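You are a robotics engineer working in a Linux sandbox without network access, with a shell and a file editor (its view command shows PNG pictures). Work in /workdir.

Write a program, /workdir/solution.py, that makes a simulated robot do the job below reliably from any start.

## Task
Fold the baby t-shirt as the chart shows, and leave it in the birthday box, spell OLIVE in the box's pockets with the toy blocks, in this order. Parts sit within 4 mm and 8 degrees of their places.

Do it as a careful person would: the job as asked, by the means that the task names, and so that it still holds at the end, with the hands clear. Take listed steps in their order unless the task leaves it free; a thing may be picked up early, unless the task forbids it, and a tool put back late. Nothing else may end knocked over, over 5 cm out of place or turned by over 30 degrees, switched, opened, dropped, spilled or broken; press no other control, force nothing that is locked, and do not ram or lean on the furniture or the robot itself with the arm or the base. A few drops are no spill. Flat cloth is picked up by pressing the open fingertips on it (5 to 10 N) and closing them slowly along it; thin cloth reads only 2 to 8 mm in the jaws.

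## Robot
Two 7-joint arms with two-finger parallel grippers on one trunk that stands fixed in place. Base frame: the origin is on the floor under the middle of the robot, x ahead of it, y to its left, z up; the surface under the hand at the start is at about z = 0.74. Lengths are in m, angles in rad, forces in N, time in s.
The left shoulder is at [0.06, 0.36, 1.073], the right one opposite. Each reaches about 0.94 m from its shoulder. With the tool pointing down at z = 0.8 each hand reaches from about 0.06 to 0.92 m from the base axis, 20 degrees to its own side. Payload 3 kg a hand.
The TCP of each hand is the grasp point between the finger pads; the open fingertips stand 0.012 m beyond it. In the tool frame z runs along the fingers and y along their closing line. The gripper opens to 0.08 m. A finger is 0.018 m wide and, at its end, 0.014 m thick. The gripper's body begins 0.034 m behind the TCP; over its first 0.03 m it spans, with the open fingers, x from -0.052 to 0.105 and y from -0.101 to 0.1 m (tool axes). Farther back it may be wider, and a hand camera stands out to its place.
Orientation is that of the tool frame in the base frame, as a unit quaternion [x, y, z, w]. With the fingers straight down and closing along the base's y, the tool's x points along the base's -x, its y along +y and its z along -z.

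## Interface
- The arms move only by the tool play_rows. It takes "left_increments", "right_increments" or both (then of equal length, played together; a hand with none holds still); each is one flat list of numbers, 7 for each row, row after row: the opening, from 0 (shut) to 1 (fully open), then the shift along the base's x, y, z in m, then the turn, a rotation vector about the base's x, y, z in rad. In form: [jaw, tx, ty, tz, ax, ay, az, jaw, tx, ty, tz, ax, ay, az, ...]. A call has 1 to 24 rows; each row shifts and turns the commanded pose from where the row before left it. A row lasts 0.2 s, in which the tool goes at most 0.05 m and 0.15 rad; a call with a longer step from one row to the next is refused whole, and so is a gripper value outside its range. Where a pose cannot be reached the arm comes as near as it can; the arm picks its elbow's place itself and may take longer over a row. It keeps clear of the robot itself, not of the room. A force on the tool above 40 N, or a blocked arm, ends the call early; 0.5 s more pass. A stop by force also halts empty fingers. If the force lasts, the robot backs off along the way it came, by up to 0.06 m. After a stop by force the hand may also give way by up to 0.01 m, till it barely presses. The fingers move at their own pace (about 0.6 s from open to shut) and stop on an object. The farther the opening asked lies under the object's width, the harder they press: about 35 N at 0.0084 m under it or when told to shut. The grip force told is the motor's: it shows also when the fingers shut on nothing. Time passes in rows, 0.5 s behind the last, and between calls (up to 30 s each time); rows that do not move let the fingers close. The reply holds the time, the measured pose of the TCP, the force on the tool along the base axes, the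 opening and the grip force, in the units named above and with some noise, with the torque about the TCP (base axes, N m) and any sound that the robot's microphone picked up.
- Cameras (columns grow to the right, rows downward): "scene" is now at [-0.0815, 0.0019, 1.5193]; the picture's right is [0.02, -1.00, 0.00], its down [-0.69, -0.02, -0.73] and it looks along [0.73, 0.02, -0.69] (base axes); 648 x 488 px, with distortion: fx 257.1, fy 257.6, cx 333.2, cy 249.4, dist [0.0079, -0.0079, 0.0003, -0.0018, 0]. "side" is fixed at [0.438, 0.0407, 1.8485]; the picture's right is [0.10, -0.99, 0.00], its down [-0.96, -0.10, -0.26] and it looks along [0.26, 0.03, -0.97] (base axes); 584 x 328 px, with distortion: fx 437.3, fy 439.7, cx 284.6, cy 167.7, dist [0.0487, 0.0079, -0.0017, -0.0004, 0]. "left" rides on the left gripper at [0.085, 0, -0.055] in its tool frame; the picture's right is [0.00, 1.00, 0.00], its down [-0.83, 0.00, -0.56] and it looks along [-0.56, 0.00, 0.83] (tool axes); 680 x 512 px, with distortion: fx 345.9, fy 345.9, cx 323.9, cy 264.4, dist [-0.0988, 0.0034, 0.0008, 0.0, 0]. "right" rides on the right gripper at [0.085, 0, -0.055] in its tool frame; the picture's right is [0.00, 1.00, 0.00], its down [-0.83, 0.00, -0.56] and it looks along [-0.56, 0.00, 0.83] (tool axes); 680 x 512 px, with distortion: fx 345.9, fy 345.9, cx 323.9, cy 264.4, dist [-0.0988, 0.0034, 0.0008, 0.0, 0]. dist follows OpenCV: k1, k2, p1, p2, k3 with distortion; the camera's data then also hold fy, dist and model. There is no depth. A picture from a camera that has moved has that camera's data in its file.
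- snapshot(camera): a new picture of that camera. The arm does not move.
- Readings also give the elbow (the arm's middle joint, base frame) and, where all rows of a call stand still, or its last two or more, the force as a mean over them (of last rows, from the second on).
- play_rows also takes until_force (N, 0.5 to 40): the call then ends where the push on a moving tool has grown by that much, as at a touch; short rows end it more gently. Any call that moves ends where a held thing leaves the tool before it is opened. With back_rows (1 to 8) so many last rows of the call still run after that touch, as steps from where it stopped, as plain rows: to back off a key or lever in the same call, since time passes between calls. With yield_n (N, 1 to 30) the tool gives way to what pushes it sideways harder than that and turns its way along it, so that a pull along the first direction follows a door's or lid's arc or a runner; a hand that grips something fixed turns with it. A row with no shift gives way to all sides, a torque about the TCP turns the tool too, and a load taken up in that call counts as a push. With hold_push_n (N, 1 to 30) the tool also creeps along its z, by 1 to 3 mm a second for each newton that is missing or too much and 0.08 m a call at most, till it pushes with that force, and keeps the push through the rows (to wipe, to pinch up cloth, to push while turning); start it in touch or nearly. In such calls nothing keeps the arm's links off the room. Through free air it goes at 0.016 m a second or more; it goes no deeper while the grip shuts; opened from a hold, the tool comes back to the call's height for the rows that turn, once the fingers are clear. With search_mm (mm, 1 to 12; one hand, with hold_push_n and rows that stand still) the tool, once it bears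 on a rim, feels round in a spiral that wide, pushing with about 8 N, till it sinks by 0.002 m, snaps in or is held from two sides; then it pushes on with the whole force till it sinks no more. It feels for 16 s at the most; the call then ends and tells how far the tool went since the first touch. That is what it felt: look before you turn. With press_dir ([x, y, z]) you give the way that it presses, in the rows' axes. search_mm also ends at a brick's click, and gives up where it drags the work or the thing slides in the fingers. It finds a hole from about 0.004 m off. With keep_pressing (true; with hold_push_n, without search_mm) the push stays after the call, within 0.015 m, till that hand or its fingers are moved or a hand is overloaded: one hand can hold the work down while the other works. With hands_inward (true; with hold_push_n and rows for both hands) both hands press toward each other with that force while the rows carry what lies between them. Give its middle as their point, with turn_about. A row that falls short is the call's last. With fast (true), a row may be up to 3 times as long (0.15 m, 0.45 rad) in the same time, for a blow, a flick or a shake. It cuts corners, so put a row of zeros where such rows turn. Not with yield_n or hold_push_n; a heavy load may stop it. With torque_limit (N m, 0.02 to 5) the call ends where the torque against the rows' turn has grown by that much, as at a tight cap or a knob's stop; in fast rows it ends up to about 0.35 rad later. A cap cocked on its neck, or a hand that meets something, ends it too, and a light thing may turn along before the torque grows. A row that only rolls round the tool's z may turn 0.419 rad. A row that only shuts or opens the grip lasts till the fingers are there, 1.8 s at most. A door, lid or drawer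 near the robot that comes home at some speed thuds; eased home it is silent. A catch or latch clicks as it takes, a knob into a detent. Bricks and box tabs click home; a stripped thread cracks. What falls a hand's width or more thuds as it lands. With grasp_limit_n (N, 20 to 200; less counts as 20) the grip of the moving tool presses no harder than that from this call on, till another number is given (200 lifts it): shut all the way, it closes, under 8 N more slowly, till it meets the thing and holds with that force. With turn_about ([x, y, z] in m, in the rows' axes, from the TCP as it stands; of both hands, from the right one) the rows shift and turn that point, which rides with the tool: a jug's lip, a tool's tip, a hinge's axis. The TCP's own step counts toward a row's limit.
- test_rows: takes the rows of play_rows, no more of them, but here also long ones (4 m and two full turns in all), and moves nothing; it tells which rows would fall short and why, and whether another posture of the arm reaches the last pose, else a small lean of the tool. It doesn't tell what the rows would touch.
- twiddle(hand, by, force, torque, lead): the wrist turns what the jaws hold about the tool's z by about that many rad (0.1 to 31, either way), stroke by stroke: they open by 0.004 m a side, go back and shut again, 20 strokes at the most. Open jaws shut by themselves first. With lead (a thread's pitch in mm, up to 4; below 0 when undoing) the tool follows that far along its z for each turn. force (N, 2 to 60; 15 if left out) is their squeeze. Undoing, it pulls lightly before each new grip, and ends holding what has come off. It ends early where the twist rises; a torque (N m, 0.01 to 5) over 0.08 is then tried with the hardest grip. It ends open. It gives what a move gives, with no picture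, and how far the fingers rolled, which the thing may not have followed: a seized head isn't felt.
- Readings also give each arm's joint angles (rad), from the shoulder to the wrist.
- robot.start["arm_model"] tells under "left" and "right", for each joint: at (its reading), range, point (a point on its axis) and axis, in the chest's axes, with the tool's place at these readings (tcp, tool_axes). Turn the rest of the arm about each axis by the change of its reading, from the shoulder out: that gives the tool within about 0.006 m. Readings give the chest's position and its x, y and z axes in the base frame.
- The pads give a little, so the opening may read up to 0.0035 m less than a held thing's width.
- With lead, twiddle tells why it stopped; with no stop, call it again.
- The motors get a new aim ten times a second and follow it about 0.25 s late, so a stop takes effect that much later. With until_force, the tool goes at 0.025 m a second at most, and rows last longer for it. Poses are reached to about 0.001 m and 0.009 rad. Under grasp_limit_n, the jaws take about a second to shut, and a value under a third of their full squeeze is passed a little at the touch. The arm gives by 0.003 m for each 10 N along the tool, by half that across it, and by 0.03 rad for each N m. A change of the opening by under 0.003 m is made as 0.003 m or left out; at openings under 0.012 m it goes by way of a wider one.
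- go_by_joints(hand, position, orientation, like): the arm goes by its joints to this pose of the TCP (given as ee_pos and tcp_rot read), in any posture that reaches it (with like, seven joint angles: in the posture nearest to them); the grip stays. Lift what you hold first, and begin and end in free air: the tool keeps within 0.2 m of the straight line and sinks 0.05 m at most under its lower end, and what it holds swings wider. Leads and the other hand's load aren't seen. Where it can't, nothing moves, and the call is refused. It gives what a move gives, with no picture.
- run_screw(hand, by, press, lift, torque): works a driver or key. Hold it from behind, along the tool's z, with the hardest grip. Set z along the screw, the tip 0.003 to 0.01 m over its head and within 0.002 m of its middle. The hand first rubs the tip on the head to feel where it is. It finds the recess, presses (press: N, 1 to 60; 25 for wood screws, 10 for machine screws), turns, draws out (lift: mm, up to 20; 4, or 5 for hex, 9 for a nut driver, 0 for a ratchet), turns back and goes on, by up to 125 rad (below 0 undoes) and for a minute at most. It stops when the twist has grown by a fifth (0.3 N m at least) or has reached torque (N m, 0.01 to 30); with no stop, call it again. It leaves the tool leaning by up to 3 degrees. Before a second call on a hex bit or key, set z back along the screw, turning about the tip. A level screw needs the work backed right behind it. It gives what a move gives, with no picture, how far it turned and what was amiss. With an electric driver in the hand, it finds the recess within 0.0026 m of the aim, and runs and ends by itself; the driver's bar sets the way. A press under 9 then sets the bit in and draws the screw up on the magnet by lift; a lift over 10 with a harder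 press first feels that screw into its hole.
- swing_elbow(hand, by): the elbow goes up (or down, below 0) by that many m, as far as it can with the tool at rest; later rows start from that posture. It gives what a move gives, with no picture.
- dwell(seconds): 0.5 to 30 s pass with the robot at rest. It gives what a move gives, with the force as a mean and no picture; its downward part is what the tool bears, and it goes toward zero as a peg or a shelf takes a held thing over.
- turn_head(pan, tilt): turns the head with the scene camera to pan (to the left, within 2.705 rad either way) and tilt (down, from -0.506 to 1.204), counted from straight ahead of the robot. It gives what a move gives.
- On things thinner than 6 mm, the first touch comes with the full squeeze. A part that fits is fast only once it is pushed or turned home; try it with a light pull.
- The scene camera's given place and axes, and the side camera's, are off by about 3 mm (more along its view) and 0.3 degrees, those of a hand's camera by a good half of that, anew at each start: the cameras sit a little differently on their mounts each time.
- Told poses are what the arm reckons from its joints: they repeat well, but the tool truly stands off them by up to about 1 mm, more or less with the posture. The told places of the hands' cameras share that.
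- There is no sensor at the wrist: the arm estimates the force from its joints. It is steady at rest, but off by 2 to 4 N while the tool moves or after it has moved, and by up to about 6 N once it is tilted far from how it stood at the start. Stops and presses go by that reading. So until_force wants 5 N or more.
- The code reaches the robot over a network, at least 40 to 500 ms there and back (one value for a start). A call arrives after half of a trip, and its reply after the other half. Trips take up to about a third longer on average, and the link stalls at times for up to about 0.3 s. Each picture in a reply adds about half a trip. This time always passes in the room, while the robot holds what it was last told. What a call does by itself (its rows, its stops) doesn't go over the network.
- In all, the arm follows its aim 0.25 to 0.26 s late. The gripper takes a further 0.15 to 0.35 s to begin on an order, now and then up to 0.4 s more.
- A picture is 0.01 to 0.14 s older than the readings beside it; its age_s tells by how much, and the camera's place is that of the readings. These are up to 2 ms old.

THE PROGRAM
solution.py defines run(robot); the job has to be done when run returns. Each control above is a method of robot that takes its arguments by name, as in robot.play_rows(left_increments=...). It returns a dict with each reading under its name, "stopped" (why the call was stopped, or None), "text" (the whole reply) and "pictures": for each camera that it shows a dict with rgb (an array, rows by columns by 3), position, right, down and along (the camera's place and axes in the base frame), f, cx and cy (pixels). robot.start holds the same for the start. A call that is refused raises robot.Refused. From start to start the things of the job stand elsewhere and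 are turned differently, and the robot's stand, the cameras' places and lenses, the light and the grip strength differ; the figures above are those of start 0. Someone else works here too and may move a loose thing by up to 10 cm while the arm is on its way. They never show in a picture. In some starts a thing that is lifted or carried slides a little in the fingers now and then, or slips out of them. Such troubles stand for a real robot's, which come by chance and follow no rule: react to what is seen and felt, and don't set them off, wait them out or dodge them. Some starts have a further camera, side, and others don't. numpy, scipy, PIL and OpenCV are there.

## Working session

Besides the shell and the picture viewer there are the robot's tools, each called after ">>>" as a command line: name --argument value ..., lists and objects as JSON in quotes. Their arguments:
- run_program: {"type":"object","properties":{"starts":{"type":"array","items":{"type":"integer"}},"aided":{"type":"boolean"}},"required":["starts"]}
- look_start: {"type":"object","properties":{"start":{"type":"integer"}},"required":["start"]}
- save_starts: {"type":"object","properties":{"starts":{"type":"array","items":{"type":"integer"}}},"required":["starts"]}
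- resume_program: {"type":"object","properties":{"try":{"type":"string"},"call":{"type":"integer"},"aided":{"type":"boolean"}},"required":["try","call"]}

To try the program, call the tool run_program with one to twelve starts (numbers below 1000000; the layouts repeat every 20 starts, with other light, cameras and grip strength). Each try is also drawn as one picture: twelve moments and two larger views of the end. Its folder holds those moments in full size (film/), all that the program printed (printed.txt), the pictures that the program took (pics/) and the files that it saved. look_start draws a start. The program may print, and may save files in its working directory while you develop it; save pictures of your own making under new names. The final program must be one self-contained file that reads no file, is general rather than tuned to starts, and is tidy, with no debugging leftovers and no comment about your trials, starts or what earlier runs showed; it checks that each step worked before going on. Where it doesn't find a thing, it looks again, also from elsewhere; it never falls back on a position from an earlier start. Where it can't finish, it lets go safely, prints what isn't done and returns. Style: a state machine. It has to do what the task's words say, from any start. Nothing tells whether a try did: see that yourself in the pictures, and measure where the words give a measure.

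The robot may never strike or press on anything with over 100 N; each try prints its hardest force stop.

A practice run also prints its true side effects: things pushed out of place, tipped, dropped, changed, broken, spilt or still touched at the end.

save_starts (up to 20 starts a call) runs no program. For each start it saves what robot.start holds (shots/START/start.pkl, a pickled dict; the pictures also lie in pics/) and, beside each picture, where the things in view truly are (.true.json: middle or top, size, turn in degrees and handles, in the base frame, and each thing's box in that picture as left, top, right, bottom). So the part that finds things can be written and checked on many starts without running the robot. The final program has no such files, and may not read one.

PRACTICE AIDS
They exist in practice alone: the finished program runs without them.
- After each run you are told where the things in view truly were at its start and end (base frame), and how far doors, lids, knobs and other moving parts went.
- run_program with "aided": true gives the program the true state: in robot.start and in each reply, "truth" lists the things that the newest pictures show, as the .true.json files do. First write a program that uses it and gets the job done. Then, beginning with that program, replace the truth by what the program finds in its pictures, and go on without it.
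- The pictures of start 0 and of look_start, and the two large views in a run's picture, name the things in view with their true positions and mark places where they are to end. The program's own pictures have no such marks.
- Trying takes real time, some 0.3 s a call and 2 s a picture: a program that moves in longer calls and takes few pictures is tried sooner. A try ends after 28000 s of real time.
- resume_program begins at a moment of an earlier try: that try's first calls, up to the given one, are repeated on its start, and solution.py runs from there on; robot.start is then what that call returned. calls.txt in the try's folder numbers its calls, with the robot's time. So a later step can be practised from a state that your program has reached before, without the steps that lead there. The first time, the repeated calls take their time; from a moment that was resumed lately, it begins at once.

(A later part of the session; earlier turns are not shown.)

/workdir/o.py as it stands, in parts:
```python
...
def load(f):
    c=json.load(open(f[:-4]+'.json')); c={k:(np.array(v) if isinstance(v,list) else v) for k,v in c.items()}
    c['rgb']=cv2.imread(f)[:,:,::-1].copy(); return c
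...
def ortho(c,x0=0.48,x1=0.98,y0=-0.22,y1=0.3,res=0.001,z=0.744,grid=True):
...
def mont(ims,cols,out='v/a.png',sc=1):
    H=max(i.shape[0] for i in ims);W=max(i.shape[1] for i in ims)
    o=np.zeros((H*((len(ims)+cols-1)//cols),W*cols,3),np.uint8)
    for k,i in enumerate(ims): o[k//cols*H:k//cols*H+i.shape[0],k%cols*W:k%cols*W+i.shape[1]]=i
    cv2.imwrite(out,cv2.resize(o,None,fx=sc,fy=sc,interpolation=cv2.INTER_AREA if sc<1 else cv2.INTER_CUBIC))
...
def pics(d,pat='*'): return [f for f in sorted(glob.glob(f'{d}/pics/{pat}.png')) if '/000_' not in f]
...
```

>>> run_program --starts '[0,1,2,3,4,5,6,8,10]' --aided true

```text
start 0: the program ran to its end; ended at 54 s after 22 calls; force stops 4, the hardest at 57 N; side effects: none; picture: runs/005_start0/film.png
truly, at the start (base frame, m): birthday box top [0.69, -0.3, 0.744], turned -90.0 degrees; baby t-shirt middle [0.769, 0.098, 0.761], its own corners (two of the hem, then the upper outer ends) [[0.739, 0.003, 0.742], [0.78, 0.033, 0.762], [0.884, 0.055, 0.743], [0.702, 0.172, 0.741]], the middle of its top edge [0.86, 0.1, 0.748], 27% lying open; red toy block middle [0.803, 0.412, 0.756], turned -82.0 degrees; orange toy block middle [0.664, 0.36, 0.756], turned -122.0 degrees; green toy block middle [0.767, 0.355, 0.756], turned -94.0 degrees; blue toy block middle [0.732, 0.478, 0.756], turned -71.0 degrees; purple toy block middle [0.638, 0.447, 0.756], turned -115.0 degrees; birthday box middle [0.725, -0.3, 0.757], turned -90.0 degrees; folding chart middle [1.048, -0.005, 0.873], turned -86.0 degrees
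truly, at the end (base frame, m): birthday box top [0.69, -0.3, 0.744], turned -90.0 degrees; baby t-shirt middle [0.769, 0.098, 0.761], its own corners (two of the hem, then the upper outer ends) [[0.739, 0.003, 0.742], [0.78, 0.033, 0.762], [0.884, 0.055, 0.743], [0.702, 0.172, 0.741]], the middle of its top edge [0.86, 0.1, 0.748], 27% lying open; red toy block middle [0.803, 0.412, 0.756], turned -82.0 degrees; orange toy block middle [0.664, 0.36, 0.756], turned -122.0 degrees; green toy block middle [0.767, 0.355, 0.756], turned -94.0 degrees; blue toy block middle [0.732, 0.478, 0.756], turned -71.0 degrees; purple toy block middle [0.638, 0.447, 0.756], turned -115.0 degrees; birthday box middle [0.725, -0.3, 0.757], turned -90.0 degrees; folding chart middle [1.048, -0.005, 0.873], turned -86.0 degrees
ool's z of: [2.967, -2.618]", "right joints allow a turn about the tool's z of: [1.222, -0.698]", 'stops so far: 2, the hardest at 57 N']
out t15 [0.686  0.0848 0.8997] [0.687 0.013 0.9  ] 0.04020544024304076 0.04359858659439401 None ["left joints allow a turn about the tool's z of: [2.967, -2.967]", "right joints allow a turn about the tool's z of: [3.491, -2.967]", 'stops so far: 2, the hardest at 57 N']
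out t30 [0.6806 0.0723 0.9007] [0.6807 0.0282 0.9001] 0.005974334219076813 0.007731585814958201 None ["left joints allow a turn about the tool's z of: [2.967, -3.665]", "right joints allow a turn about the tool's z of: [3.665, -2.967]", 'stops so far: 2, the hardest at 57 N']
STOP stopped in row 12 (right hand): the force on the tool passed its limit at 56 N (the readings are from after the stop) (hand on the other arm); the commanded pose is now the measured one
yaw45 [0.6846 0.1252 0.8972] [ 0.6854 -0.0285  0.8967] 0.06323914839239783 0.06794311446124067 stopped in row 12 (right hand): the force on the tool passed its limit at 56 N (the readings are from after the stop) (hand on the other arm); the commanded pose is now the measured one ['left hand out of reach, approached as far as the arm can: row 11 (row 11: the arm would meet the other arm; short by 0.004 m and 0.0 rad)', "left joints allow a turn about the tool's z of: [3.665, -2.443]", "right joints allow a turn about the tool's z of: [2.793, -3.665]", 'stops so far: 3, the hardest at 57 N', 'stopped in row 12 (right hand): the force on the tool passed its limit at 56 N (the readings are from after the stop) (hand on the other arm); the commanded pose is now the measured one']
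STOP stopped in row 13 (left hand): the force on the tool passed its limit at 52 N (the readings are from after the stop) (hand on the other arm); the commanded pose is now the measured one
yaw60 t15 [0.6856 0.0973 0.8984] [0.6859 0.0022 0.8968] 0.06657102838884103 0.06485754037618166 stopped in row 13 (left hand): the force on the tool passed its limit at 52 N (the readings are from after the stop) (hand on the other arm); the commanded pose is now the measured one ["left joints allow a turn about the tool's z of: [3.491, -2.793]", "right joints allow a turn about the tool's z of: [3.142, -3.491]", 'stops so far: 4, the hardest at 57 N', 'stopped in row 13 (left hand): the force on the tool passed its limit at 52 N (the readings are from after the stop) (hand on the other arm); the commanded pose is now the measured one']

start 1: the program ran to its end; ended at 37 s after 16 calls; force stops 0; side effects: none; picture: runs/005_start1/film.png
truly, at the start (base frame, m): birthday box top [0.69, -0.3, 0.744], turned -90.0 degrees; baby t-shirt middle [0.769, 0.097, 0.761], its own corners (two of the hem, then the upper outer ends) [[0.739, 0.002, 0.742], [0.781, 0.033, 0.762], [0.884, 0.055, 0.743], [0.702, 0.171, 0.741]], the middle of its top edge [0.86, 0.099, 0.748], 27% lying open; red toy block middle [0.809, 0.44, 0.756], turned -116.0 degrees; orange toy block middle [0.739, 0.314, 0.756], turned -159.0 degrees; green toy block middle [0.874, 0.474, 0.756], turned -92.0 degrees; blue toy block middle [0.812, 0.368, 0.756], turned -36.0 degrees; purple toy block middle [0.615, 0.444, 0.756], turned -104.0 degrees; birthday box middle [0.725, -0.3, 0.757], turned -90.0 degrees
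truly, at the end (base frame, m): birthday box top [0.69, -0.3, 0.744], turned -90.0 degrees; baby t-shirt middle [0.584, 0.202, 0.735], its own corners (two of the hem, then the upper outer ends) [[0.573, 0.337, 0.742], [0.479, 0.179, 0.638], [0.513, 0.234, 0.637], [0.782, 0.21, 0.741]], the middle of its top edge [0.576, 0.178, 0.742], 39% lying open; red toy block middle [0.809, 0.44, 0.756], turned -116.0 degrees; orange toy block middle [0.739, 0.314, 0.756], turned -159.0 degrees; green toy block middle [0.874, 0.474, 0.756], turned -92.0 degrees; blue toy block middle [0.812, 0.368, 0.756], turned -36.0 degrees; purple toy block middle [0.615, 0.444, 0.756], turned -104.0 degrees; birthday box middle [0.725, -0.3, 0.757], turned -90.0 degrees
exp 1
[down] t=5.1 stop=None l [0.6924, 0.1515, 0.7567] w 0.0237 F [0.1, 0.6, 2.0] g 0.1
[shut] t=8.1 stop=None l [0.6929, 0.1517, 0.7556] w 0.0019 F [-1.0, 0.4, 7.6] g 39.9
   shirt  {'centre': [0.679, 0.129, 0.761], 'top_z': 0.804, 'own_corners': [[0.693, 0.026, 0.742], [0.716, 0.075, 0.75], [0.804, 0.135, 0.744], [0.595, 0.171, 0.753]], 'lies_open': 0.27, 'neck': [0.764, 0.166, 0.745]}
[down] t=15.5 stop=None r [0.7738, 0.0899, 0.8469] w 0.0315 F [1.1, -1.0, 0.6] g 0.1
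[shut] t=17.7 stop=None r [0.7752, 0.0903, 0.8414] w 0.0 F [0.3, 0.0, 0.3] g 29.1
[up] t=20.8 stop=None l [0.6003, 0.1806, 1.1205] w 0.0017 F [0.1, -0.3, 1.4] g 39.6 | r [0.5997, -0.0808, 1.12] w 0.0 F [-1.6, -1.5, 1.0] g 29.0
[taut] t=23.2 stop=None l [0.6001, 0.2203, 1.1205] w 0.0017 F [0.6, -0.7, 0.6] g 40.2 | r [0.5995, -0.1195, 1.1201] w 0.0 F [-1.4, -0.7, -0.8] g 29.6
   shirt hang {'centre': [0.601, 0.198, 0.893], 'top_z': 1.115, 'own_corners': [[0.547, 0.271, 0.856], [0.535, 0.169, 0.742], [0.621, 0.208, 0.741], [0.606, 0.217, 1.098]], 'lies_open': 0.16, 'neck': [0.646, 0.175, 0.907]}
[low] t=26.7 stop=None l [0.4595, 0.215, 0.7993] w 0.0017 F [0.6, -0.4, 1.9] g 39.9 | r [0.4609, -0.116, 0.7998] w 0.0 F [-0.2, -1.1, 0.5] g 29.2
[laid] t=29.7 stop=None l [0.7904, 0.2149, 0.7624] w 0.0019 F [0.0, -0.4, 2.3] g 39.6 | r [0.7901, -0.1146, 0.7617] w 0.0 F [-0.4, -0.9, 0.6] g 29.4
   shirt  {'centre': [0.584, 0.202, 0.735], 'top_z': 0.766, 'own_corners': [[0.573, 0.337, 0.742], [0.479, 0.179, 0.638], [0.513, 0.234, 0.637], [0.782, 0.21, 0.741]], 'lies_open': 0.39, 'neck': [0.576, 0.178, 0.742]}
real 667.3302457332611

start 2: the program ran to its end; ended at 39 s after 16 calls; force stops 0; side effects: none; picture: runs/005_start2/film.png
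truly, at the start (base frame, m): birthday box top [0.69, -0.3, 0.744], turned -90.0 degrees; baby t-shirt middle [0.769, 0.097, 0.761], its own corners (two of the hem, then the upper outer ends) [[0.739, 0.002, 0.742], [0.781, 0.033, 0.762], [0.884, 0.055, 0.743], [0.702, 0.171, 0.741]], the middle of its top edge [0.86, 0.099, 0.748], 27% lying open; red toy block middle [0.852, 0.311, 0.756], turned -55.0 degrees; orange toy block middle [0.735, 0.345, 0.756], turned -96.0 degrees; green toy block middle [0.903, 0.421, 0.756], turned -66.0 degrees; blue toy block middle [0.823, 0.408, 0.756], turned -44.0 degrees; purple toy block middle [0.628, 0.421, 0.756], turned -77.0 degrees; birthday box middle [0.725, -0.3, 0.757], turned -90.0 degrees
truly, at the end (base frame, m): birthday box top [0.69, -0.3, 0.744], turned -90.0 degrees; baby t-shirt middle [0.593, 0.199, 0.736], its own corners (two of the hem, then the upper outer ends) [[0.581, 0.337, 0.742], [0.483, 0.189, 0.638], [0.509, 0.227, 0.644], [0.798, 0.203, 0.741]], the middle of its top edge [0.59, 0.187, 0.742], 41% lying open; red toy block middle [0.852, 0.311, 0.756], turned -55.0 degrees; orange toy block middle [0.735, 0.345, 0.756], turned -96.0 degrees; green toy block middle [0.903, 0.421, 0.756], turned -66.0 degrees; blue toy block middle [0.823, 0.408, 0.756], turned -44.0 degrees; purple toy block middle [0.628, 0.421, 0.756], turned -77.0 degrees; birthday box middle [0.725, -0.3, 0.757], turned -90.0 degrees
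exp 2
[down] t=5.0 stop=None l [0.6922, 0.152, 0.7558] w 0.0322 F [0.0, 0.6, 1.3] g 0.0
[shut] t=13.0 stop=None l [0.6927, 0.1514, 0.7542] w 0.0066 F [-0.7, 0.6, 6.1] g 3.7
   shirt  {'centre': [0.677, 0.128, 0.761], 'top_z': 0.804, 'own_corners': [[0.695, 0.024, 0.742], [0.716, 0.076, 0.75], [0.802, 0.139, 0.743], [0.597, 0.164, 0.758]], 'lies_open': 0.26, 'neck': [0.76, 0.169, 0.746]}
[down] t=20.3 stop=None r [0.7721, 0.0927, 0.8473] w 0.0315 F [-1.0, -0.9, 0.7] g 0.3
[shut] t=22.4 stop=None r [0.7736, 0.0931, 0.8444] w 0.0 F [0.1, -0.7, 1.6] g 22.7
[up] t=25.4 stop=None l [0.5997, 0.1804, 1.1208] w 0.0032 F [0.8, 0.2, -0.1] g 28.9 | r [0.5995, -0.0798, 1.1197] w 0.0 F [0.9, -0.8, 0.5] g 22.3
[taut] t=27.7 stop=None l [0.5998, 0.2202, 1.1198] w 0.0032 F [-0.1, -0.4, 0.2] g 29.0 | r [0.5992, -0.1197, 1.1207] w 0.0 F [-0.1, -0.6, 0.5] g 22.8
   shirt hang {'centre': [0.602, 0.194, 0.896], 'top_z': 1.117, 'own_corners': [[0.548, 0.262, 0.854], [0.547, 0.169, 0.743], [0.624, 0.203, 0.741], [0.607, 0.211, 1.103]], 'lies_open': 0.15, 'neck': [0.659, 0.181, 0.915]}
[low] t=30.8 stop=None l [0.459, 0.2151, 0.7997] w 0.0032 F [1.4, 1.0, 0.7] g 28.8 | r [0.4601, -0.1147, 0.799] w 0.0 F [-1.2, -0.1, 0.8] g 22.6
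[laid] t=33.5 stop=None l [0.7917, 0.2152, 0.7625] w 0.0032 F [0.1, 0.6, 1.4] g 28.6 | r [0.7903, -0.1147, 0.7618] w 0.0 F [-0.5, -0.9, 0.8] g 22.3
   shirt  {'centre': [0.593, 0.199, 0.736], 'top_z': 0.766, 'own_corners': [[0.581, 0.337, 0.742], [0.483, 0.189, 0.638], [0.509, 0.227, 0.644], [0.798, 0.203, 0.741]], 'lies_open': 0.41, 'neck': [0.59, 0.187, 0.742]}
real 818.3442652225494

start 3: the program ran to its end; ended at 43 s after 16 calls; force stops 0; side effects: none; picture: runs/005_start3/film.png
truly, at the start (base frame, m): birthday box top [0.69, -0.3, 0.744], turned -90.0 degrees; baby t-shirt middle [0.769, 0.097, 0.761], its own corners (two of the hem, then the upper outer ends) [[0.739, 0.002, 0.742], [0.781, 0.033, 0.762], [0.884, 0.055, 0.743], [0.702, 0.171, 0.741]], the middle of its top edge [0.86, 0.099, 0.748], 27% lying open; red toy block middle [0.702, 0.294, 0.756], turned -90.0 degrees; orange toy block middle [0.568, 0.457, 0.756], turned -143.0 degrees; green toy block middle [0.865, 0.318, 0.756], turned -85.0 degrees; blue toy block middle [0.753, 0.294, 0.756], turned -72.0 degrees; purple toy block middle [0.754, 0.365, 0.756], turned -99.0 degrees
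truly, at the end (base frame, m): birthday box top [0.69, -0.3, 0.744], turned -90.0 degrees; baby t-shirt middle [0.59, 0.203, 0.734], its own corners (two of the hem, then the upper outer ends) [[0.593, 0.349, 0.742], [0.484, 0.213, 0.636], [0.514, 0.208, 0.633], [0.795, 0.204, 0.743]], the middle of its top edge [0.585, 0.201, 0.742], 43% lying open; red toy block middle [0.702, 0.294, 0.756], turned -90.0 degrees; orange toy block middle [0.568, 0.457, 0.756], turned -143.0 degrees; green toy block middle [0.865, 0.318, 0.756], turned -85.0 degrees; blue toy block middle [0.753, 0.294, 0.756], turned -72.0 degrees; purple toy block middle [0.754, 0.365, 0.756], turned -99.0 degrees; birthday box middle [0.725, -0.3, 0.757], turned -90.0 degrees
exp 3
[down] t=5.0 stop=None l [0.6928, 0.1524, 0.7557] w 0.0399 F [-1.0, 0.3, 1.5] g 0.2
[shut] t=16.9 stop=None l [0.693, 0.1519, 0.7547] w 0.0046 F [-0.4, -1.4, 5.9] g 9.7
   shirt  {'centre': [0.675, 0.131, 0.762], 'top_z': 0.805, 'own_corners': [[0.689, 0.027, 0.742], [0.712, 0.077, 0.75], [0.8, 0.136, 0.744], [0.594, 0.159, 0.762]], 'lies_open': 0.27, 'neck': [0.76, 0.168, 0.746]}
[down] t=24.0 stop=None r [0.7709, 0.0897, 0.8463] w 0.0319 F [2.0, 1.8, 0.0] g 0.0
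[shut] t=25.9 stop=None r [0.7718, 0.0906, 0.844] w 0.0 F [1.9, 3.6, -0.3] g 22.2
[up] t=28.9 stop=None l [0.6005, 0.1805, 1.12] w 0.0042 F [0.8, 0.9, -2.6] g 9.6 | r [0.5998, -0.0802, 1.1189] w 0.0 F [0.8, 2.3, 0.5] g 21.8
[taut] t=31.2 stop=None l [0.6006, 0.2206, 1.1198] w 0.0042 F [1.5, 0.7, 0.3] g 9.6 | r [0.6001, -0.1201, 1.1199] w 0.0 F [-0.3, 1.6, 1.7] g 22.1
   shirt hang {'centre': [0.602, 0.199, 0.9], 'top_z': 1.122, 'own_corners': [[0.582, 0.282, 0.86], [0.539, 0.204, 0.742], [0.632, 0.196, 0.741], [0.602, 0.212, 1.106]], 'lies_open': 0.16, 'neck': [0.659, 0.17, 0.919]}
[low] t=34.3 stop=None l [0.4593, 0.2153, 0.7997] w 0.0042 F [0.6, 1.3, -1.8] g 9.1 | r [0.46, -0.1152, 0.8003] w 0.0 F [1.7, 0.0, 0.2] g 21.7
[laid] t=37.1 stop=None l [0.79, 0.2156, 0.762] w 0.0042 F [-0.7, 1.2, -0.3] g 9.6 | r [0.7905, -0.115, 0.7618] w 0.0 F [1.8, -0.2, -0.4] g 22.0
   shirt  {'centre': [0.59, 0.203, 0.734], 'top_z': 0.763, 'own_corners': [[0.593, 0.349, 0.742], [0.484, 0.213, 0.636], [0.514, 0.208, 0.633], [0.795, 0.204, 0.743]], 'lies_open': 0.43, 'neck': [0.585, 0.201, 0.742]}
real 656.1377313137054

start 4: the program ran to its end; ended at 40 s after 15 calls; force stops 0; side effects: none; picture: runs/005_start4/film.png
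truly, at the start (base frame, m): birthday box top [0.69, -0.3, 0.744], turned -90.0 degrees; baby t-shirt middle [0.769, 0.097, 0.761], its own corners (two of the hem, then the upper outer ends) [[0.739, 0.002, 0.742], [0.781, 0.033, 0.762], [0.884, 0.055, 0.743], [0.702, 0.171, 0.741]], the middle of its top edge [0.86, 0.099, 0.748], 27% lying open; red toy block middle [0.719, 0.331, 0.756], turned -79.0 degrees; orange toy block middle [0.581, 0.294, 0.756], turned -93.0 degrees; green toy block middle [0.908, 0.329, 0.756], turned -85.0 degrees; blue toy block middle [0.604, 0.453, 0.756], turned -32.0 degrees; purple toy block middle [0.747, 0.459, 0.756], turned -68.0 degrees; birthday box middle [0.725, -0.3, 0.757], turned -90.0 degrees
truly, at the end (base frame, m): birthday box top [0.69, -0.3, 0.744], turned -90.0 degrees; baby t-shirt middle [0.67, 0.056, 0.742], its own corners (two of the hem, then the upper outer ends) [[0.768, -0.089, 0.754], [0.599, -0.128, 0.742], [0.506, 0.103, 0.677], [0.849, 0.166, 0.747]], the middle of its top edge [0.64, 0.207, 0.742], 88% lying open; red toy block middle [0.719, 0.331, 0.756], turned -79.0 degrees; orange toy block middle [0.581, 0.294, 0.756], turned -93.0 degrees; green toy block middle [0.908, 0.329, 0.756], turned -85.0 degrees; blue toy block middle [0.604, 0.453, 0.756], turned -32.0 degrees; purple toy block middle [0.747, 0.459, 0.756], turned -68.0 degrees; birthday box middle [0.725, -0.3, 0.757], turned -90.0 degrees
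exp 4
[down] t=5.4 stop=None r [0.7372, 0.0086, 0.7565] w 0.0234 F [-1.9, -0.1, 1.8] g 0.1
[shut] t=13.1 stop=None r [0.7384, 0.0086, 0.7555] w 0.0059 F [-2.1, 0.4, 6.6] g 2.5
   shirt  {'centre': [0.753, 0.056, 0.759], 'top_z': 0.793, 'own_corners': [[0.701, -0.095, 0.782], [0.802, 0.014, 0.748], [0.884, 0.082, 0.744], [0.673, 0.126, 0.742]], 'lies_open': 0.32, 'neck': [0.847, 0.11, 0.75]}
[down] t=17.8 stop=None l [0.665, 0.1098, 0.7563] w 0.032 F [-0.5, 0.1, 0.1] g 0.1
[shut] t=20.7 stop=None l [0.6656, 0.1087, 0.7554] w 0.0031 F [-0.9, -0.1, 6.0] g 19.2
[up] t=24.0 stop=None l [0.5992, 0.1726, 1.116] w 0.0031 F [-1.5, 0.4, -1.0] g 19.7 | r [0.6007, -0.0803, 1.12] w 0.0059 F [0.6, 1.8, -3.3] g 2.4
STOP stopped in row 5 (right hand): the force on the tool changed by as much as was asked; the commanded pose now lies on the row's line, as far along as the tool got
[taut] t=25.8 stop=stopped in row 5 (right hand): the force on the tool changed by as much as was asked; the commanded pose now lies on the row's line, as far along as the tool got l [0.5997, 0.1849, 1.1162] w 0.0031 F [-1.4, 0.1, 0.7] g 19.5 | r [0.6011, -0.0947, 1.1202] w 0.0059 F [-0.2, 0.0, 0.9] g 2.0
   shirt hang {'centre': [0.602, 0.03, 0.967], 'top_z': 1.115, 'own_corners': [[0.602, -0.1, 1.105], [0.642, -0.12, 0.911], [0.616, 0.025, 0.747], [0.6, 0.176, 1.102]], 'lies_open': 0.14, 'neck': [0.618, 0.16, 0.904]}
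[low] t=29.4 stop=None l [0.46, 0.1799, 0.8008] w 0.0031 F [-1.5, 0.5, 0.0] g 18.8 | r [0.4589, -0.0901, 0.7995] w 0.0059 F [0.1, 0.3, -1.3] g 2.2
[laid] t=32.6 stop=None l [0.8296, 0.1794, 0.7612] w 0.0031 F [-1.6, -1.3, 1.3] g 19.4 | r [0.7705, -0.0889, 0.7636] w 0.0059 F [-0.6, 0.6, 1.5] g 2.6
   shirt  {'centre': [0.67, 0.056, 0.742], 'top_z': 0.771, 'own_corners': [[0.768, -0.089, 0.754], [0.599, -0.128, 0.742], [0.506, 0.103, 0.677], [0.849, 0.166, 0.747]], 'lies_open': 0.88, 'neck': [0.64, 0.207, 0.742]}
real 655.3427076339722

start 5: the program ran to its end; ended at 33 s after 15 calls; force stops 0; side effects: none; picture: runs/005_start5/film.png
truly, at the start (base frame, m): birthday box top [0.69, -0.3, 0.744], turned -90.0 degrees; baby t-shirt middle [0.769, 0.098, 0.761], its own corners (two of the hem, then the upper outer ends) [[0.739, 0.003, 0.742], [0.78, 0.033, 0.762], [0.884, 0.055, 0.743], [0.702, 0.172, 0.741]], the middle of its top edge [0.86, 0.1, 0.748], 27% lying open; red toy block middle [0.926, 0.3, 0.756], turned -120.0 degrees; orange toy block middle [0.6, 0.441, 0.756], turned -102.0 degrees; green toy block middle [0.824, 0.295, 0.756], turned -95.0 degrees; blue toy block middle [0.643, 0.323, 0.756], turned -51.0 degrees; purple toy block middle [0.757, 0.379, 0.756], turned -141.0 degrees; birthday box middle [0.725, -0.3, 0.757], turned -90.0 degrees
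truly, at the end (base frame, m): birthday box top [0.69, -0.3, 0.744], turned -90.0 degrees; baby t-shirt middle [0.669, 0.053, 0.743], its own corners (two of the hem, then the upper outer ends) [[0.757, -0.094, 0.743], [0.606, -0.122, 0.741], [0.506, 0.092, 0.676], [0.849, 0.156, 0.748]], the middle of its top edge [0.638, 0.2, 0.742], 81% lying open; red toy block middle [0.926, 0.3, 0.756], turned -120.0 degrees; orange toy block middle [0.6, 0.441, 0.756], turned -102.0 degrees; green toy block middle [0.824, 0.295, 0.756], turned -95.0 degrees; blue toy block middle [0.643, 0.323, 0.756], turned -51.0 degrees; purple toy block middle [0.757, 0.379, 0.756], turned -141.0 degrees; birthday box middle [0.725, -0.3, 0.757], turned -90.0 degrees
exp 5
[down] t=5.1 stop=None r [0.7383, 0.0087, 0.7563] w 0.0317 F [0.0, 0.1, 2.3] g 0.1
[shut] t=7.9 stop=None r [0.7386, 0.0082, 0.7552] w 0.0034 F [-0.1, 1.3, 5.9] g 21.5
   shirt  {'centre': [0.753, 0.055, 0.761], 'top_z': 0.801, 'own_corners': [[0.705, -0.101, 0.785], [0.804, 0.013, 0.749], [0.883, 0.085, 0.744], [0.673, 0.126, 0.743]], 'lies_open': 0.31, 'neck': [0.846, 0.112, 0.75]}
[down] t=11.8 stop=None l [0.6648, 0.11, 0.7563] w 0.0322 F [-0.5, 1.4, -0.1] g 0.1
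[shut] t=14.7 stop=None l [0.6656, 0.1087, 0.7541] w 0.0034 F [-1.8, 1.1, 7.4] g 21.6
[up] t=18.5 stop=None l [0.5991, 0.1715, 1.1158] w 0.0031 F [-1.4, 2.6, -0.8] g 21.8 | r [0.6004, -0.0803, 1.1202] w 0.0034 F [1.3, 0.5, 0.6] g 21.9
STOP stopped in row 3 (left hand): the force on the tool changed by as much as was asked; the commanded pose now lies on the row's line, as far along as the tool got
[taut] t=19.7 stop=stopped in row 3 (left hand): the force on the tool changed by as much as was asked; the commanded pose now lies on the row's line, as far along as the tool got l [0.6001, 0.1757, 1.1153] w 0.0031 F [-1.3, -0.3, -1.5] g 21.8 | r [0.6008, -0.0844, 1.1195] w 0.0034 F [2.6, 0.2, 0.4] g 22.0
   shirt hang {'centre': [0.602, 0.027, 0.968], 'top_z': 1.122, 'own_corners': [[0.605, -0.097, 1.104], [0.65, -0.09, 0.919], [0.62, -0.005, 0.754], [0.604, 0.166, 1.098]], 'lies_open': 0.15, 'neck': [0.621, 0.152, 0.898]}
[low] t=22.7 stop=None l [0.4592, 0.1703, 0.8] w 0.0031 F [-2.3, 1.1, -0.8] g 22.1 | r [0.4587, -0.0788, 0.7998] w 0.0034 F [0.8, 0.9, 0.4] g 21.9
[laid] t=25.9 stop=None l [0.8303, 0.1699, 0.7625] w 0.0031 F [-2.1, 1.9, 0.0] g 21.9 | r [0.7704, -0.0799, 0.7624] w 0.0034 F [0.7, 1.0, 1.0] g 21.8
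   shirt  {'centre': [0.669, 0.053, 0.743], 'top_z': 0.766, 'own_corners': [[0.757, -0.094, 0.743], [0.606, -0.122, 0.741], [0.506, 0.092, 0.676], [0.849, 0.156, 0.748]], 'lies_open': 0.81, 'neck': [0.638, 0.2, 0.742]}
real 509.21377205848694

start 6: the program ran to its end; ended at 48 s after 15 calls; force stops 0; side effects: none; picture: runs/005_start6/film.png
truly, at the start (base frame, m): birthday box top [0.69, -0.3, 0.744], turned -90.0 degrees; baby t-shirt middle [0.769, 0.098, 0.761], its own corners (two of the hem, then the upper outer ends) [[0.739, 0.003, 0.742], [0.78, 0.033, 0.762], [0.884, 0.055, 0.743], [0.702, 0.172, 0.741]], the middle of its top edge [0.86, 0.1, 0.748], 27% lying open; red toy block middle [0.762, 0.28, 0.756], turned -82.0 degrees; orange toy block middle [0.587, 0.352, 0.756], turned -96.0 degrees; green toy block middle [0.85, 0.3, 0.756], turned -49.0 degrees; blue toy block middle [0.7, 0.328, 0.756], turned -46.0 degrees; purple toy block middle [0.751, 0.391, 0.756], turned -112.0 degrees; birthday box middle [0.725, -0.3, 0.757], turned -90.0 degrees
truly, at the end (base frame, m): birthday box top [0.69, -0.3, 0.744], turned -90.0 degrees; baby t-shirt middle [0.683, 0.042, 0.744], its own corners (two of the hem, then the upper outer ends) [[0.768, -0.103, 0.748], [0.617, -0.139, 0.741], [0.504, 0.085, 0.695], [0.864, 0.137, 0.746]], the middle of its top edge [0.655, 0.197, 0.742], 85% lying open; red toy block middle [0.762, 0.28, 0.756], turned -82.0 degrees; orange toy block middle [0.587, 0.352, 0.756], turned -96.0 degrees; green toy block middle [0.85, 0.3, 0.756], turned -49.0 degrees; blue toy block middle [0.7, 0.328, 0.756], turned -46.0 degrees; purple toy block middle [0.751, 0.391, 0.756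], turned -112.0 degrees; birthday box middle [0.725, -0.3, 0.757], turned -90.0 degrees
exp 6
[down] t=5.6 stop=None r [0.7388, 0.0085, 0.7565] w 0.04 F [-0.1, -1.8, 1.9] g 0.0
[shut] t=18.4 stop=None r [0.739, 0.0085, 0.7553] w 0.0034 F [-2.1, -2.4, 6.2] g 19.1
   shirt  {'centre': [0.753, 0.056, 0.76], 'top_z': 0.805, 'own_corners': [[0.704, -0.1, 0.784], [0.8, 0.013, 0.748], [0.883, 0.082, 0.744], [0.673, 0.128, 0.743]], 'lies_open': 0.32, 'neck': [0.846, 0.11, 0.749]}
[down] t=23.7 stop=None l [0.6655, 0.112, 0.7559] w 0.0322 F [-0.6, -0.9, 0.5] g 0.1
[shut] t=26.6 stop=None l [0.6667, 0.1112, 0.7543] w 0.0029 F [-0.9, 0.0, 6.4] g 39.6
[up] t=30.8 stop=None l [0.599, 0.1705, 1.1169] w 0.0026 F [0.2, -0.6, 0.7] g 39.1 | r [0.6005, -0.08, 1.12] w 0.0034 F [0.7, -1.7, 2.1] g 18.6
STOP stopped in row 7 (right hand): the force on the tool changed by as much as was asked; the commanded pose now lies on the row's line, as far along as the tool got
[taut] t=33.1 stop=stopped in row 7 (right hand): the force on the tool changed by as much as was asked; the commanded pose now lies on the row's line, as far along as the tool got l [0.599, 0.194, 1.117] w 0.0026 F [-0.8, -1.5, 0.1] g 39.2 | r [0.6008, -0.1037, 1.1192] w 0.0034 F [-0.6, 0.3, -0.2] g 19.0
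   shirt hang {'centre': [0.605, 0.027, 0.983], 'top_z': 1.126, 'own_corners': [[0.605, -0.106, 1.098], [0.653, -0.136, 0.938], [0.613, 0.023, 0.765], [0.599, 0.186, 1.103]], 'lies_open': 0.15, 'neck': [0.622, 0.149, 0.918]}
[low] t=36.9 stop=None l [0.4591, 0.1889, 0.8003] w 0.0029 F [0.0, -1.6, 1.2] g 39.0 | r [0.4596, -0.0985, 0.8006] w 0.0034 F [0.2, -0.6, 0.4] g 18.6
[laid] t=40.1 stop=None l [0.8309, 0.1893, 0.7621] w 0.0029 F [-0.6, -1.0, 0.8] g 38.2 | r [0.771, -0.098, 0.7623] w 0.0034 F [-1.1, 0.5, 2.5] g 18.4
   shirt  {'centre': [0.683, 0.042, 0.744], 'top_z': 0.767, 'own_corners': [[0.768, -0.103, 0.748], [0.617, -0.139, 0.741], [0.504, 0.085, 0.695], [0.864, 0.137, 0.746]], 'lies_open': 0.85, 'neck': [0.655, 0.197, 0.742]}
real 819.8032581806183

start 8: the program ran to its end; ended at 34 s after 11 calls; force stops 0; side effects: none; picture: runs/005_start8/film.png
truly, at the start (base frame, m): birthday box top [0.69, -0.3, 0.744], turned -90.0 degrees; baby t-shirt middle [0.769, 0.097, 0.761], its own corners (two of the hem, then the upper outer ends) [[0.739, 0.002, 0.742], [0.781, 0.033, 0.762], [0.884, 0.055, 0.743], [0.702, 0.171, 0.741]], the middle of its top edge [0.86, 0.099, 0.748], 27% lying open; red toy block middle [0.715, 0.296, 0.756], turned -51.0 degrees; orange toy block middle [0.708, 0.357, 0.756], turned -93.0 degrees; green toy block middle [0.867, 0.342, 0.756], turned -102.0 degrees; blue toy block middle [0.857, 0.442, 0.756], turned -43.0 degrees; purple toy block middle [0.79, 0.461, 0.756], turned -96.0 degrees; birthday box middle [0.725, -0.3, 0.757], turned -90.0 degrees
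truly, at the end (base frame, m): birthday box top [0.69, -0.3, 0.744], turned -90.0 degrees; baby t-shirt middle [0.616, 0.18, 0.744], its own corners (two of the hem, then the upper outer ends) [[0.593, 0.075, 0.743], [0.497, 0.258, 0.682], [0.497, 0.158, 0.68], [0.824, 0.218, 0.75]], the middle of its top edge [0.621, 0.25, 0.742], 44% lying open; red toy block middle [0.715, 0.296, 0.756], turned -51.0 degrees; orange toy block middle [0.708, 0.357, 0.756], turned -93.0 degrees; green toy block middle [0.867, 0.342, 0.756], turned -102.0 degrees; blue toy block middle [0.857, 0.442, 0.756], turned -43.0 degrees; purple toy block middle [0.79, 0.461, 0.756], turned -96.0 degrees; birthday box middle [0.725, -0.3, 0.757], turned -90.0 degrees
exp 8
[down] t=6.8 stop=None r [0.7382, 0.0081, 0.7565] w 0.0237 F [-0.5, -0.1, 4.4] g 0.2 | l [0.689, 0.1523, 0.7559] w 0.0237 F [0.0, -1.9, 3.9] g 0.1
[shut] t=14.1 stop=None r [0.7384, 0.0085, 0.7566] w 0.0044 F [-0.2, -1.5, 5.2] g 6.2 | l [0.69, 0.1522, 0.7559] w 0.0041 F [1.1, -1.6, 6.6] g 4.1
[up] t=17.0 stop=None l [0.5982, 0.1697, 1.1151] w 0.0019 F [0.6, -2.6, -2.3] g 22.9 | r [0.5997, -0.0803, 1.116] w 0.0044 F [0.5, 0.0, -1.5] g 5.4
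STOP stopped in row 8 (right hand): the force on the tool changed by as much as was asked; the commanded pose now lies on the row's line, as far along as the tool got
[taut] t=19.6 stop=stopped in row 8 (right hand): the force on the tool changed by as much as was asked; the commanded pose now lies on the row's line, as far along as the tool got l [0.5977, 0.2016, 1.1165] w 0.0019 F [1.5, -0.9, -5.1] g 23.1 | r [0.5988, -0.113, 1.1165] w 0.0019 F [-0.2, -0.7, -0.2] g 0.1
   shirt hang {'centre': [0.588, 0.197, 0.879], 'top_z': 1.109, 'own_corners': [[0.643, 0.174, 0.84], [0.639, 0.185, 0.742], [0.598, 0.229, 0.741], [0.595, 0.226, 1.096]], 'lies_open': 0.13, 'neck': [0.638, 0.22, 0.883]}
[low] t=23.2 stop=None l [0.4604, 0.1967, 0.7988] w 0.0019 F [-0.4, -1.7, -1.1] g 23.0 | r [0.4599, -0.1077, 0.7998] w 0.0 F [1.8, -1.1, -0.3] g 18.1
[laid] t=26.4 stop=None l [0.8305, 0.1962, 0.7622] w 0.0019 F [-0.7, -1.0, -1.6] g 23.0 | r [0.7704, -0.107, 0.762] w 0.0 F [0.9, -0.4, 0.0] g 17.8
   shirt  {'centre': [0.616, 0.18, 0.744], 'top_z': 0.771, 'own_corners': [[0.593, 0.075, 0.743], [0.497, 0.258, 0.682], [0.497, 0.158, 0.68], [0.824, 0.218, 0.75]], 'lies_open': 0.44, 'neck': [0.621, 0.25, 0.742]}
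real 531.2041766643524

start 10: the program ran to its end; ended at 29 s after 11 calls; force stops 0; side effects: none; picture: runs/005_start10/film.png
truly, at the start (base frame, m): birthday box top [0.69, -0.3, 0.744], turned -90.0 degrees; baby t-shirt middle [0.769, 0.098, 0.761], its own corners (two of the hem, then the upper outer ends) [[0.739, 0.003, 0.742], [0.78, 0.033, 0.762], [0.884, 0.055, 0.743], [0.702, 0.172, 0.741]], the middle of its top edge [0.86, 0.1, 0.748], 27% lying open; red toy block middle [0.785, 0.329, 0.756], turned -59.0 degrees; orange toy block middle [0.661, 0.353, 0.756], turned -101.0 degrees; green toy block middle [0.944, 0.369, 0.756], turned -50.0 degrees; blue toy block middle [0.599, 0.433, 0.756], turned -4.0 degrees; purple toy block middle [0.725, 0.413, 0.756], turned -114.0 degrees
truly, at the end (base frame, m): birthday box top [0.69, -0.3, 0.744], turned -90.0 degrees; baby t-shirt middle [0.681, 0.042, 0.744], its own corners (two of the hem, then the upper outer ends) [[0.758, -0.106, 0.747], [0.601, -0.15, 0.744], [0.504, 0.095, 0.697], [0.863, 0.13, 0.743]], the middle of its top edge [0.66, 0.199, 0.742], 85% lying open; red toy block middle [0.785, 0.329, 0.756], turned -59.0 degrees; orange toy block middle [0.661, 0.353, 0.756], turned -101.0 degrees; green toy block middle [0.944, 0.369, 0.756], turned -50.0 degrees; blue toy block middle [0.599, 0.433, 0.756], turned -4.0 degrees; purple toy block middle [0.725, 0.413, 0.756], turned -114.0 degrees; birthday box middle [0.725, -0.3, 0.757], turned -90.0 degrees
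exp 10
[down] t=6.8 stop=None r [0.7381, 0.0087, 0.7574] w 0.0236 F [0.4, 0.0, 1.4] g 0.0 | l [0.6886, 0.1519, 0.7568] w 0.0241 F [-1.6, 0.3, 1.7] g 0.0
[shut] t=9.8 stop=None r [0.7388, 0.0096, 0.7566] w 0.003 F [-0.2, 1.0, 6.3] g 36.9 | l [0.6893, 0.1518, 0.7554] w 0.0017 F [-2.4, 0.0, 6.4] g 37.1
[up] t=12.7 stop=None l [0.5993, 0.17, 1.1168] w 0.0017 F [-0.2, 0.3, -0.2] g 36.8 | r [0.6003, -0.081, 1.1148] w 0.003 F [0.2, 1.1, -1.9] g 36.9
STOP stopped in row 8 (right hand): the force on the tool changed by as much as was asked; the commanded pose now lies on the row's line, as far along as the tool got
[taut] t=15.3 stop=stopped in row 8 (right hand): the force on the tool changed by as much as was asked; the commanded pose now lies on the row's line, as far along as the tool got l [0.5987, 0.2008, 1.1179] w 0.0017 F [-1.0, -2.9, 0.3] g 37.4 | r [0.5986, -0.1114, 1.1161] w 0.003 F [0.8, 3.0, -1.6] g 37.4
   shirt hang {'centre': [0.604, 0.032, 0.981], 'top_z': 1.116, 'own_corners': [[0.592, -0.113, 1.09], [0.638, -0.133, 0.914], [0.602, 0.046, 0.767], [0.601, 0.212, 1.101]], 'lies_open': 0.16, 'neck': [0.621, 0.145, 0.918]}
[low] t=18.8 stop=None l [0.4603, 0.1961, 0.8002] w 0.0017 F [-2.1, -2.0, 1.5] g 36.9 | r [0.4606, -0.1075, 0.8003] w 0.003 F [-0.6, 3.4, -0.3] g 36.0
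[laid] t=22.0 stop=None l [0.8306, 0.1962, 0.7613] w 0.0016 F [-1.9, -2.8, 1.4] g 36.6 | r [0.7703, -0.1054, 0.7629] w 0.0031 F [1.2, 4.0, 1.8] g 36.6
   shirt  {'centre': [0.681, 0.042, 0.744], 'top_z': 0.766, 'own_corners': [[0.758, -0.106, 0.747], [0.601, -0.15, 0.744], [0.504, 0.095, 0.697], [0.863, 0.13, 0.743]], 'lies_open': 0.85, 'neck': [0.66, 0.199, 0.742]}
real 436.43848180770874
```

```bash
cd /workdir; python3 o.py 005 6 0.62 scene:0:r left:-1:o
```

```text
(no output)
```

View /workdir/v/a.png

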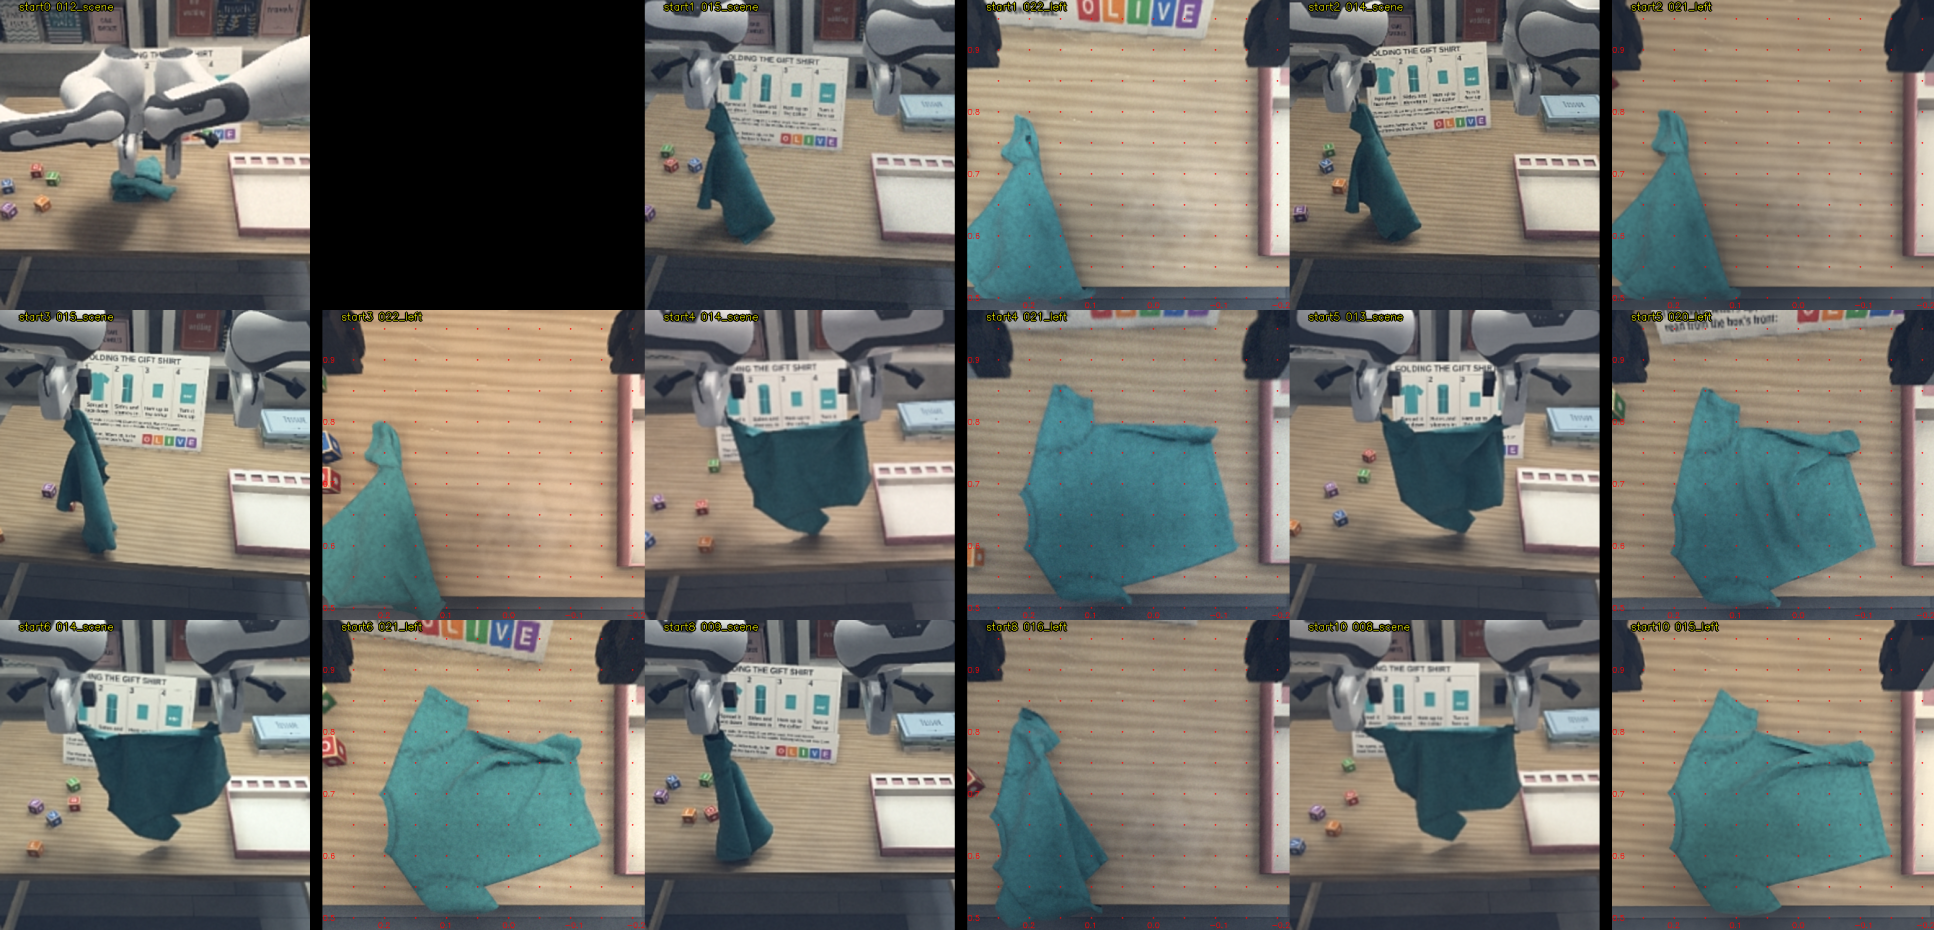

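```bash
cd /workdir; grep -v STOP runs/005_start0/printed.txt | cut -c1-130; python3 - <<'E'
from o import *
ims=[ortho(load(pics(f'runs/005_start{s}','*left')[-1]),x1=0.9,x0=0.5,y0=-0.18,y1=0.25,res=0.0005) for s in (4,10)]
mont(ims,2)
E
```

```text
exp 0
0 [0.6886 0.152  0.8985] [ 0.6864 -0.0403  0.8995] 0.09826379150504944 0.07622332185417256 stopped in row 10 (left hand): the forc
0/90 [0.6871 0.1257 0.8967] [ 0.6884 -0.0255  0.9005] 0.06230158607556126 0.07262517591308126 stopped in row 12 (right hand): the 
out [0.6821 0.1051 0.899 ] [0.6818 0.0027 0.8994] 0.017206824470047427 0.014698893540990944 None ['left hand out of reach, approac
out t15 [0.686  0.0848 0.8997] [0.687 0.013 0.9  ] 0.04020544024304076 0.04359858659439401 None ["left joints allow a turn about t
out t30 [0.6806 0.0723 0.9007] [0.6807 0.0282 0.9001] 0.005974334219076813 0.007731585814958201 None ["left joints allow a turn ab
yaw45 [0.6846 0.1252 0.8972] [ 0.6854 -0.0285  0.8967] 0.06323914839239783 0.06794311446124067 stopped in row 12 (right hand): the
yaw60 t15 [0.6856 0.0973 0.8984] [0.6859 0.0022 0.8968] 0.06657102838884103 0.06485754037618166 stopped in row 13 (left hand): the
```

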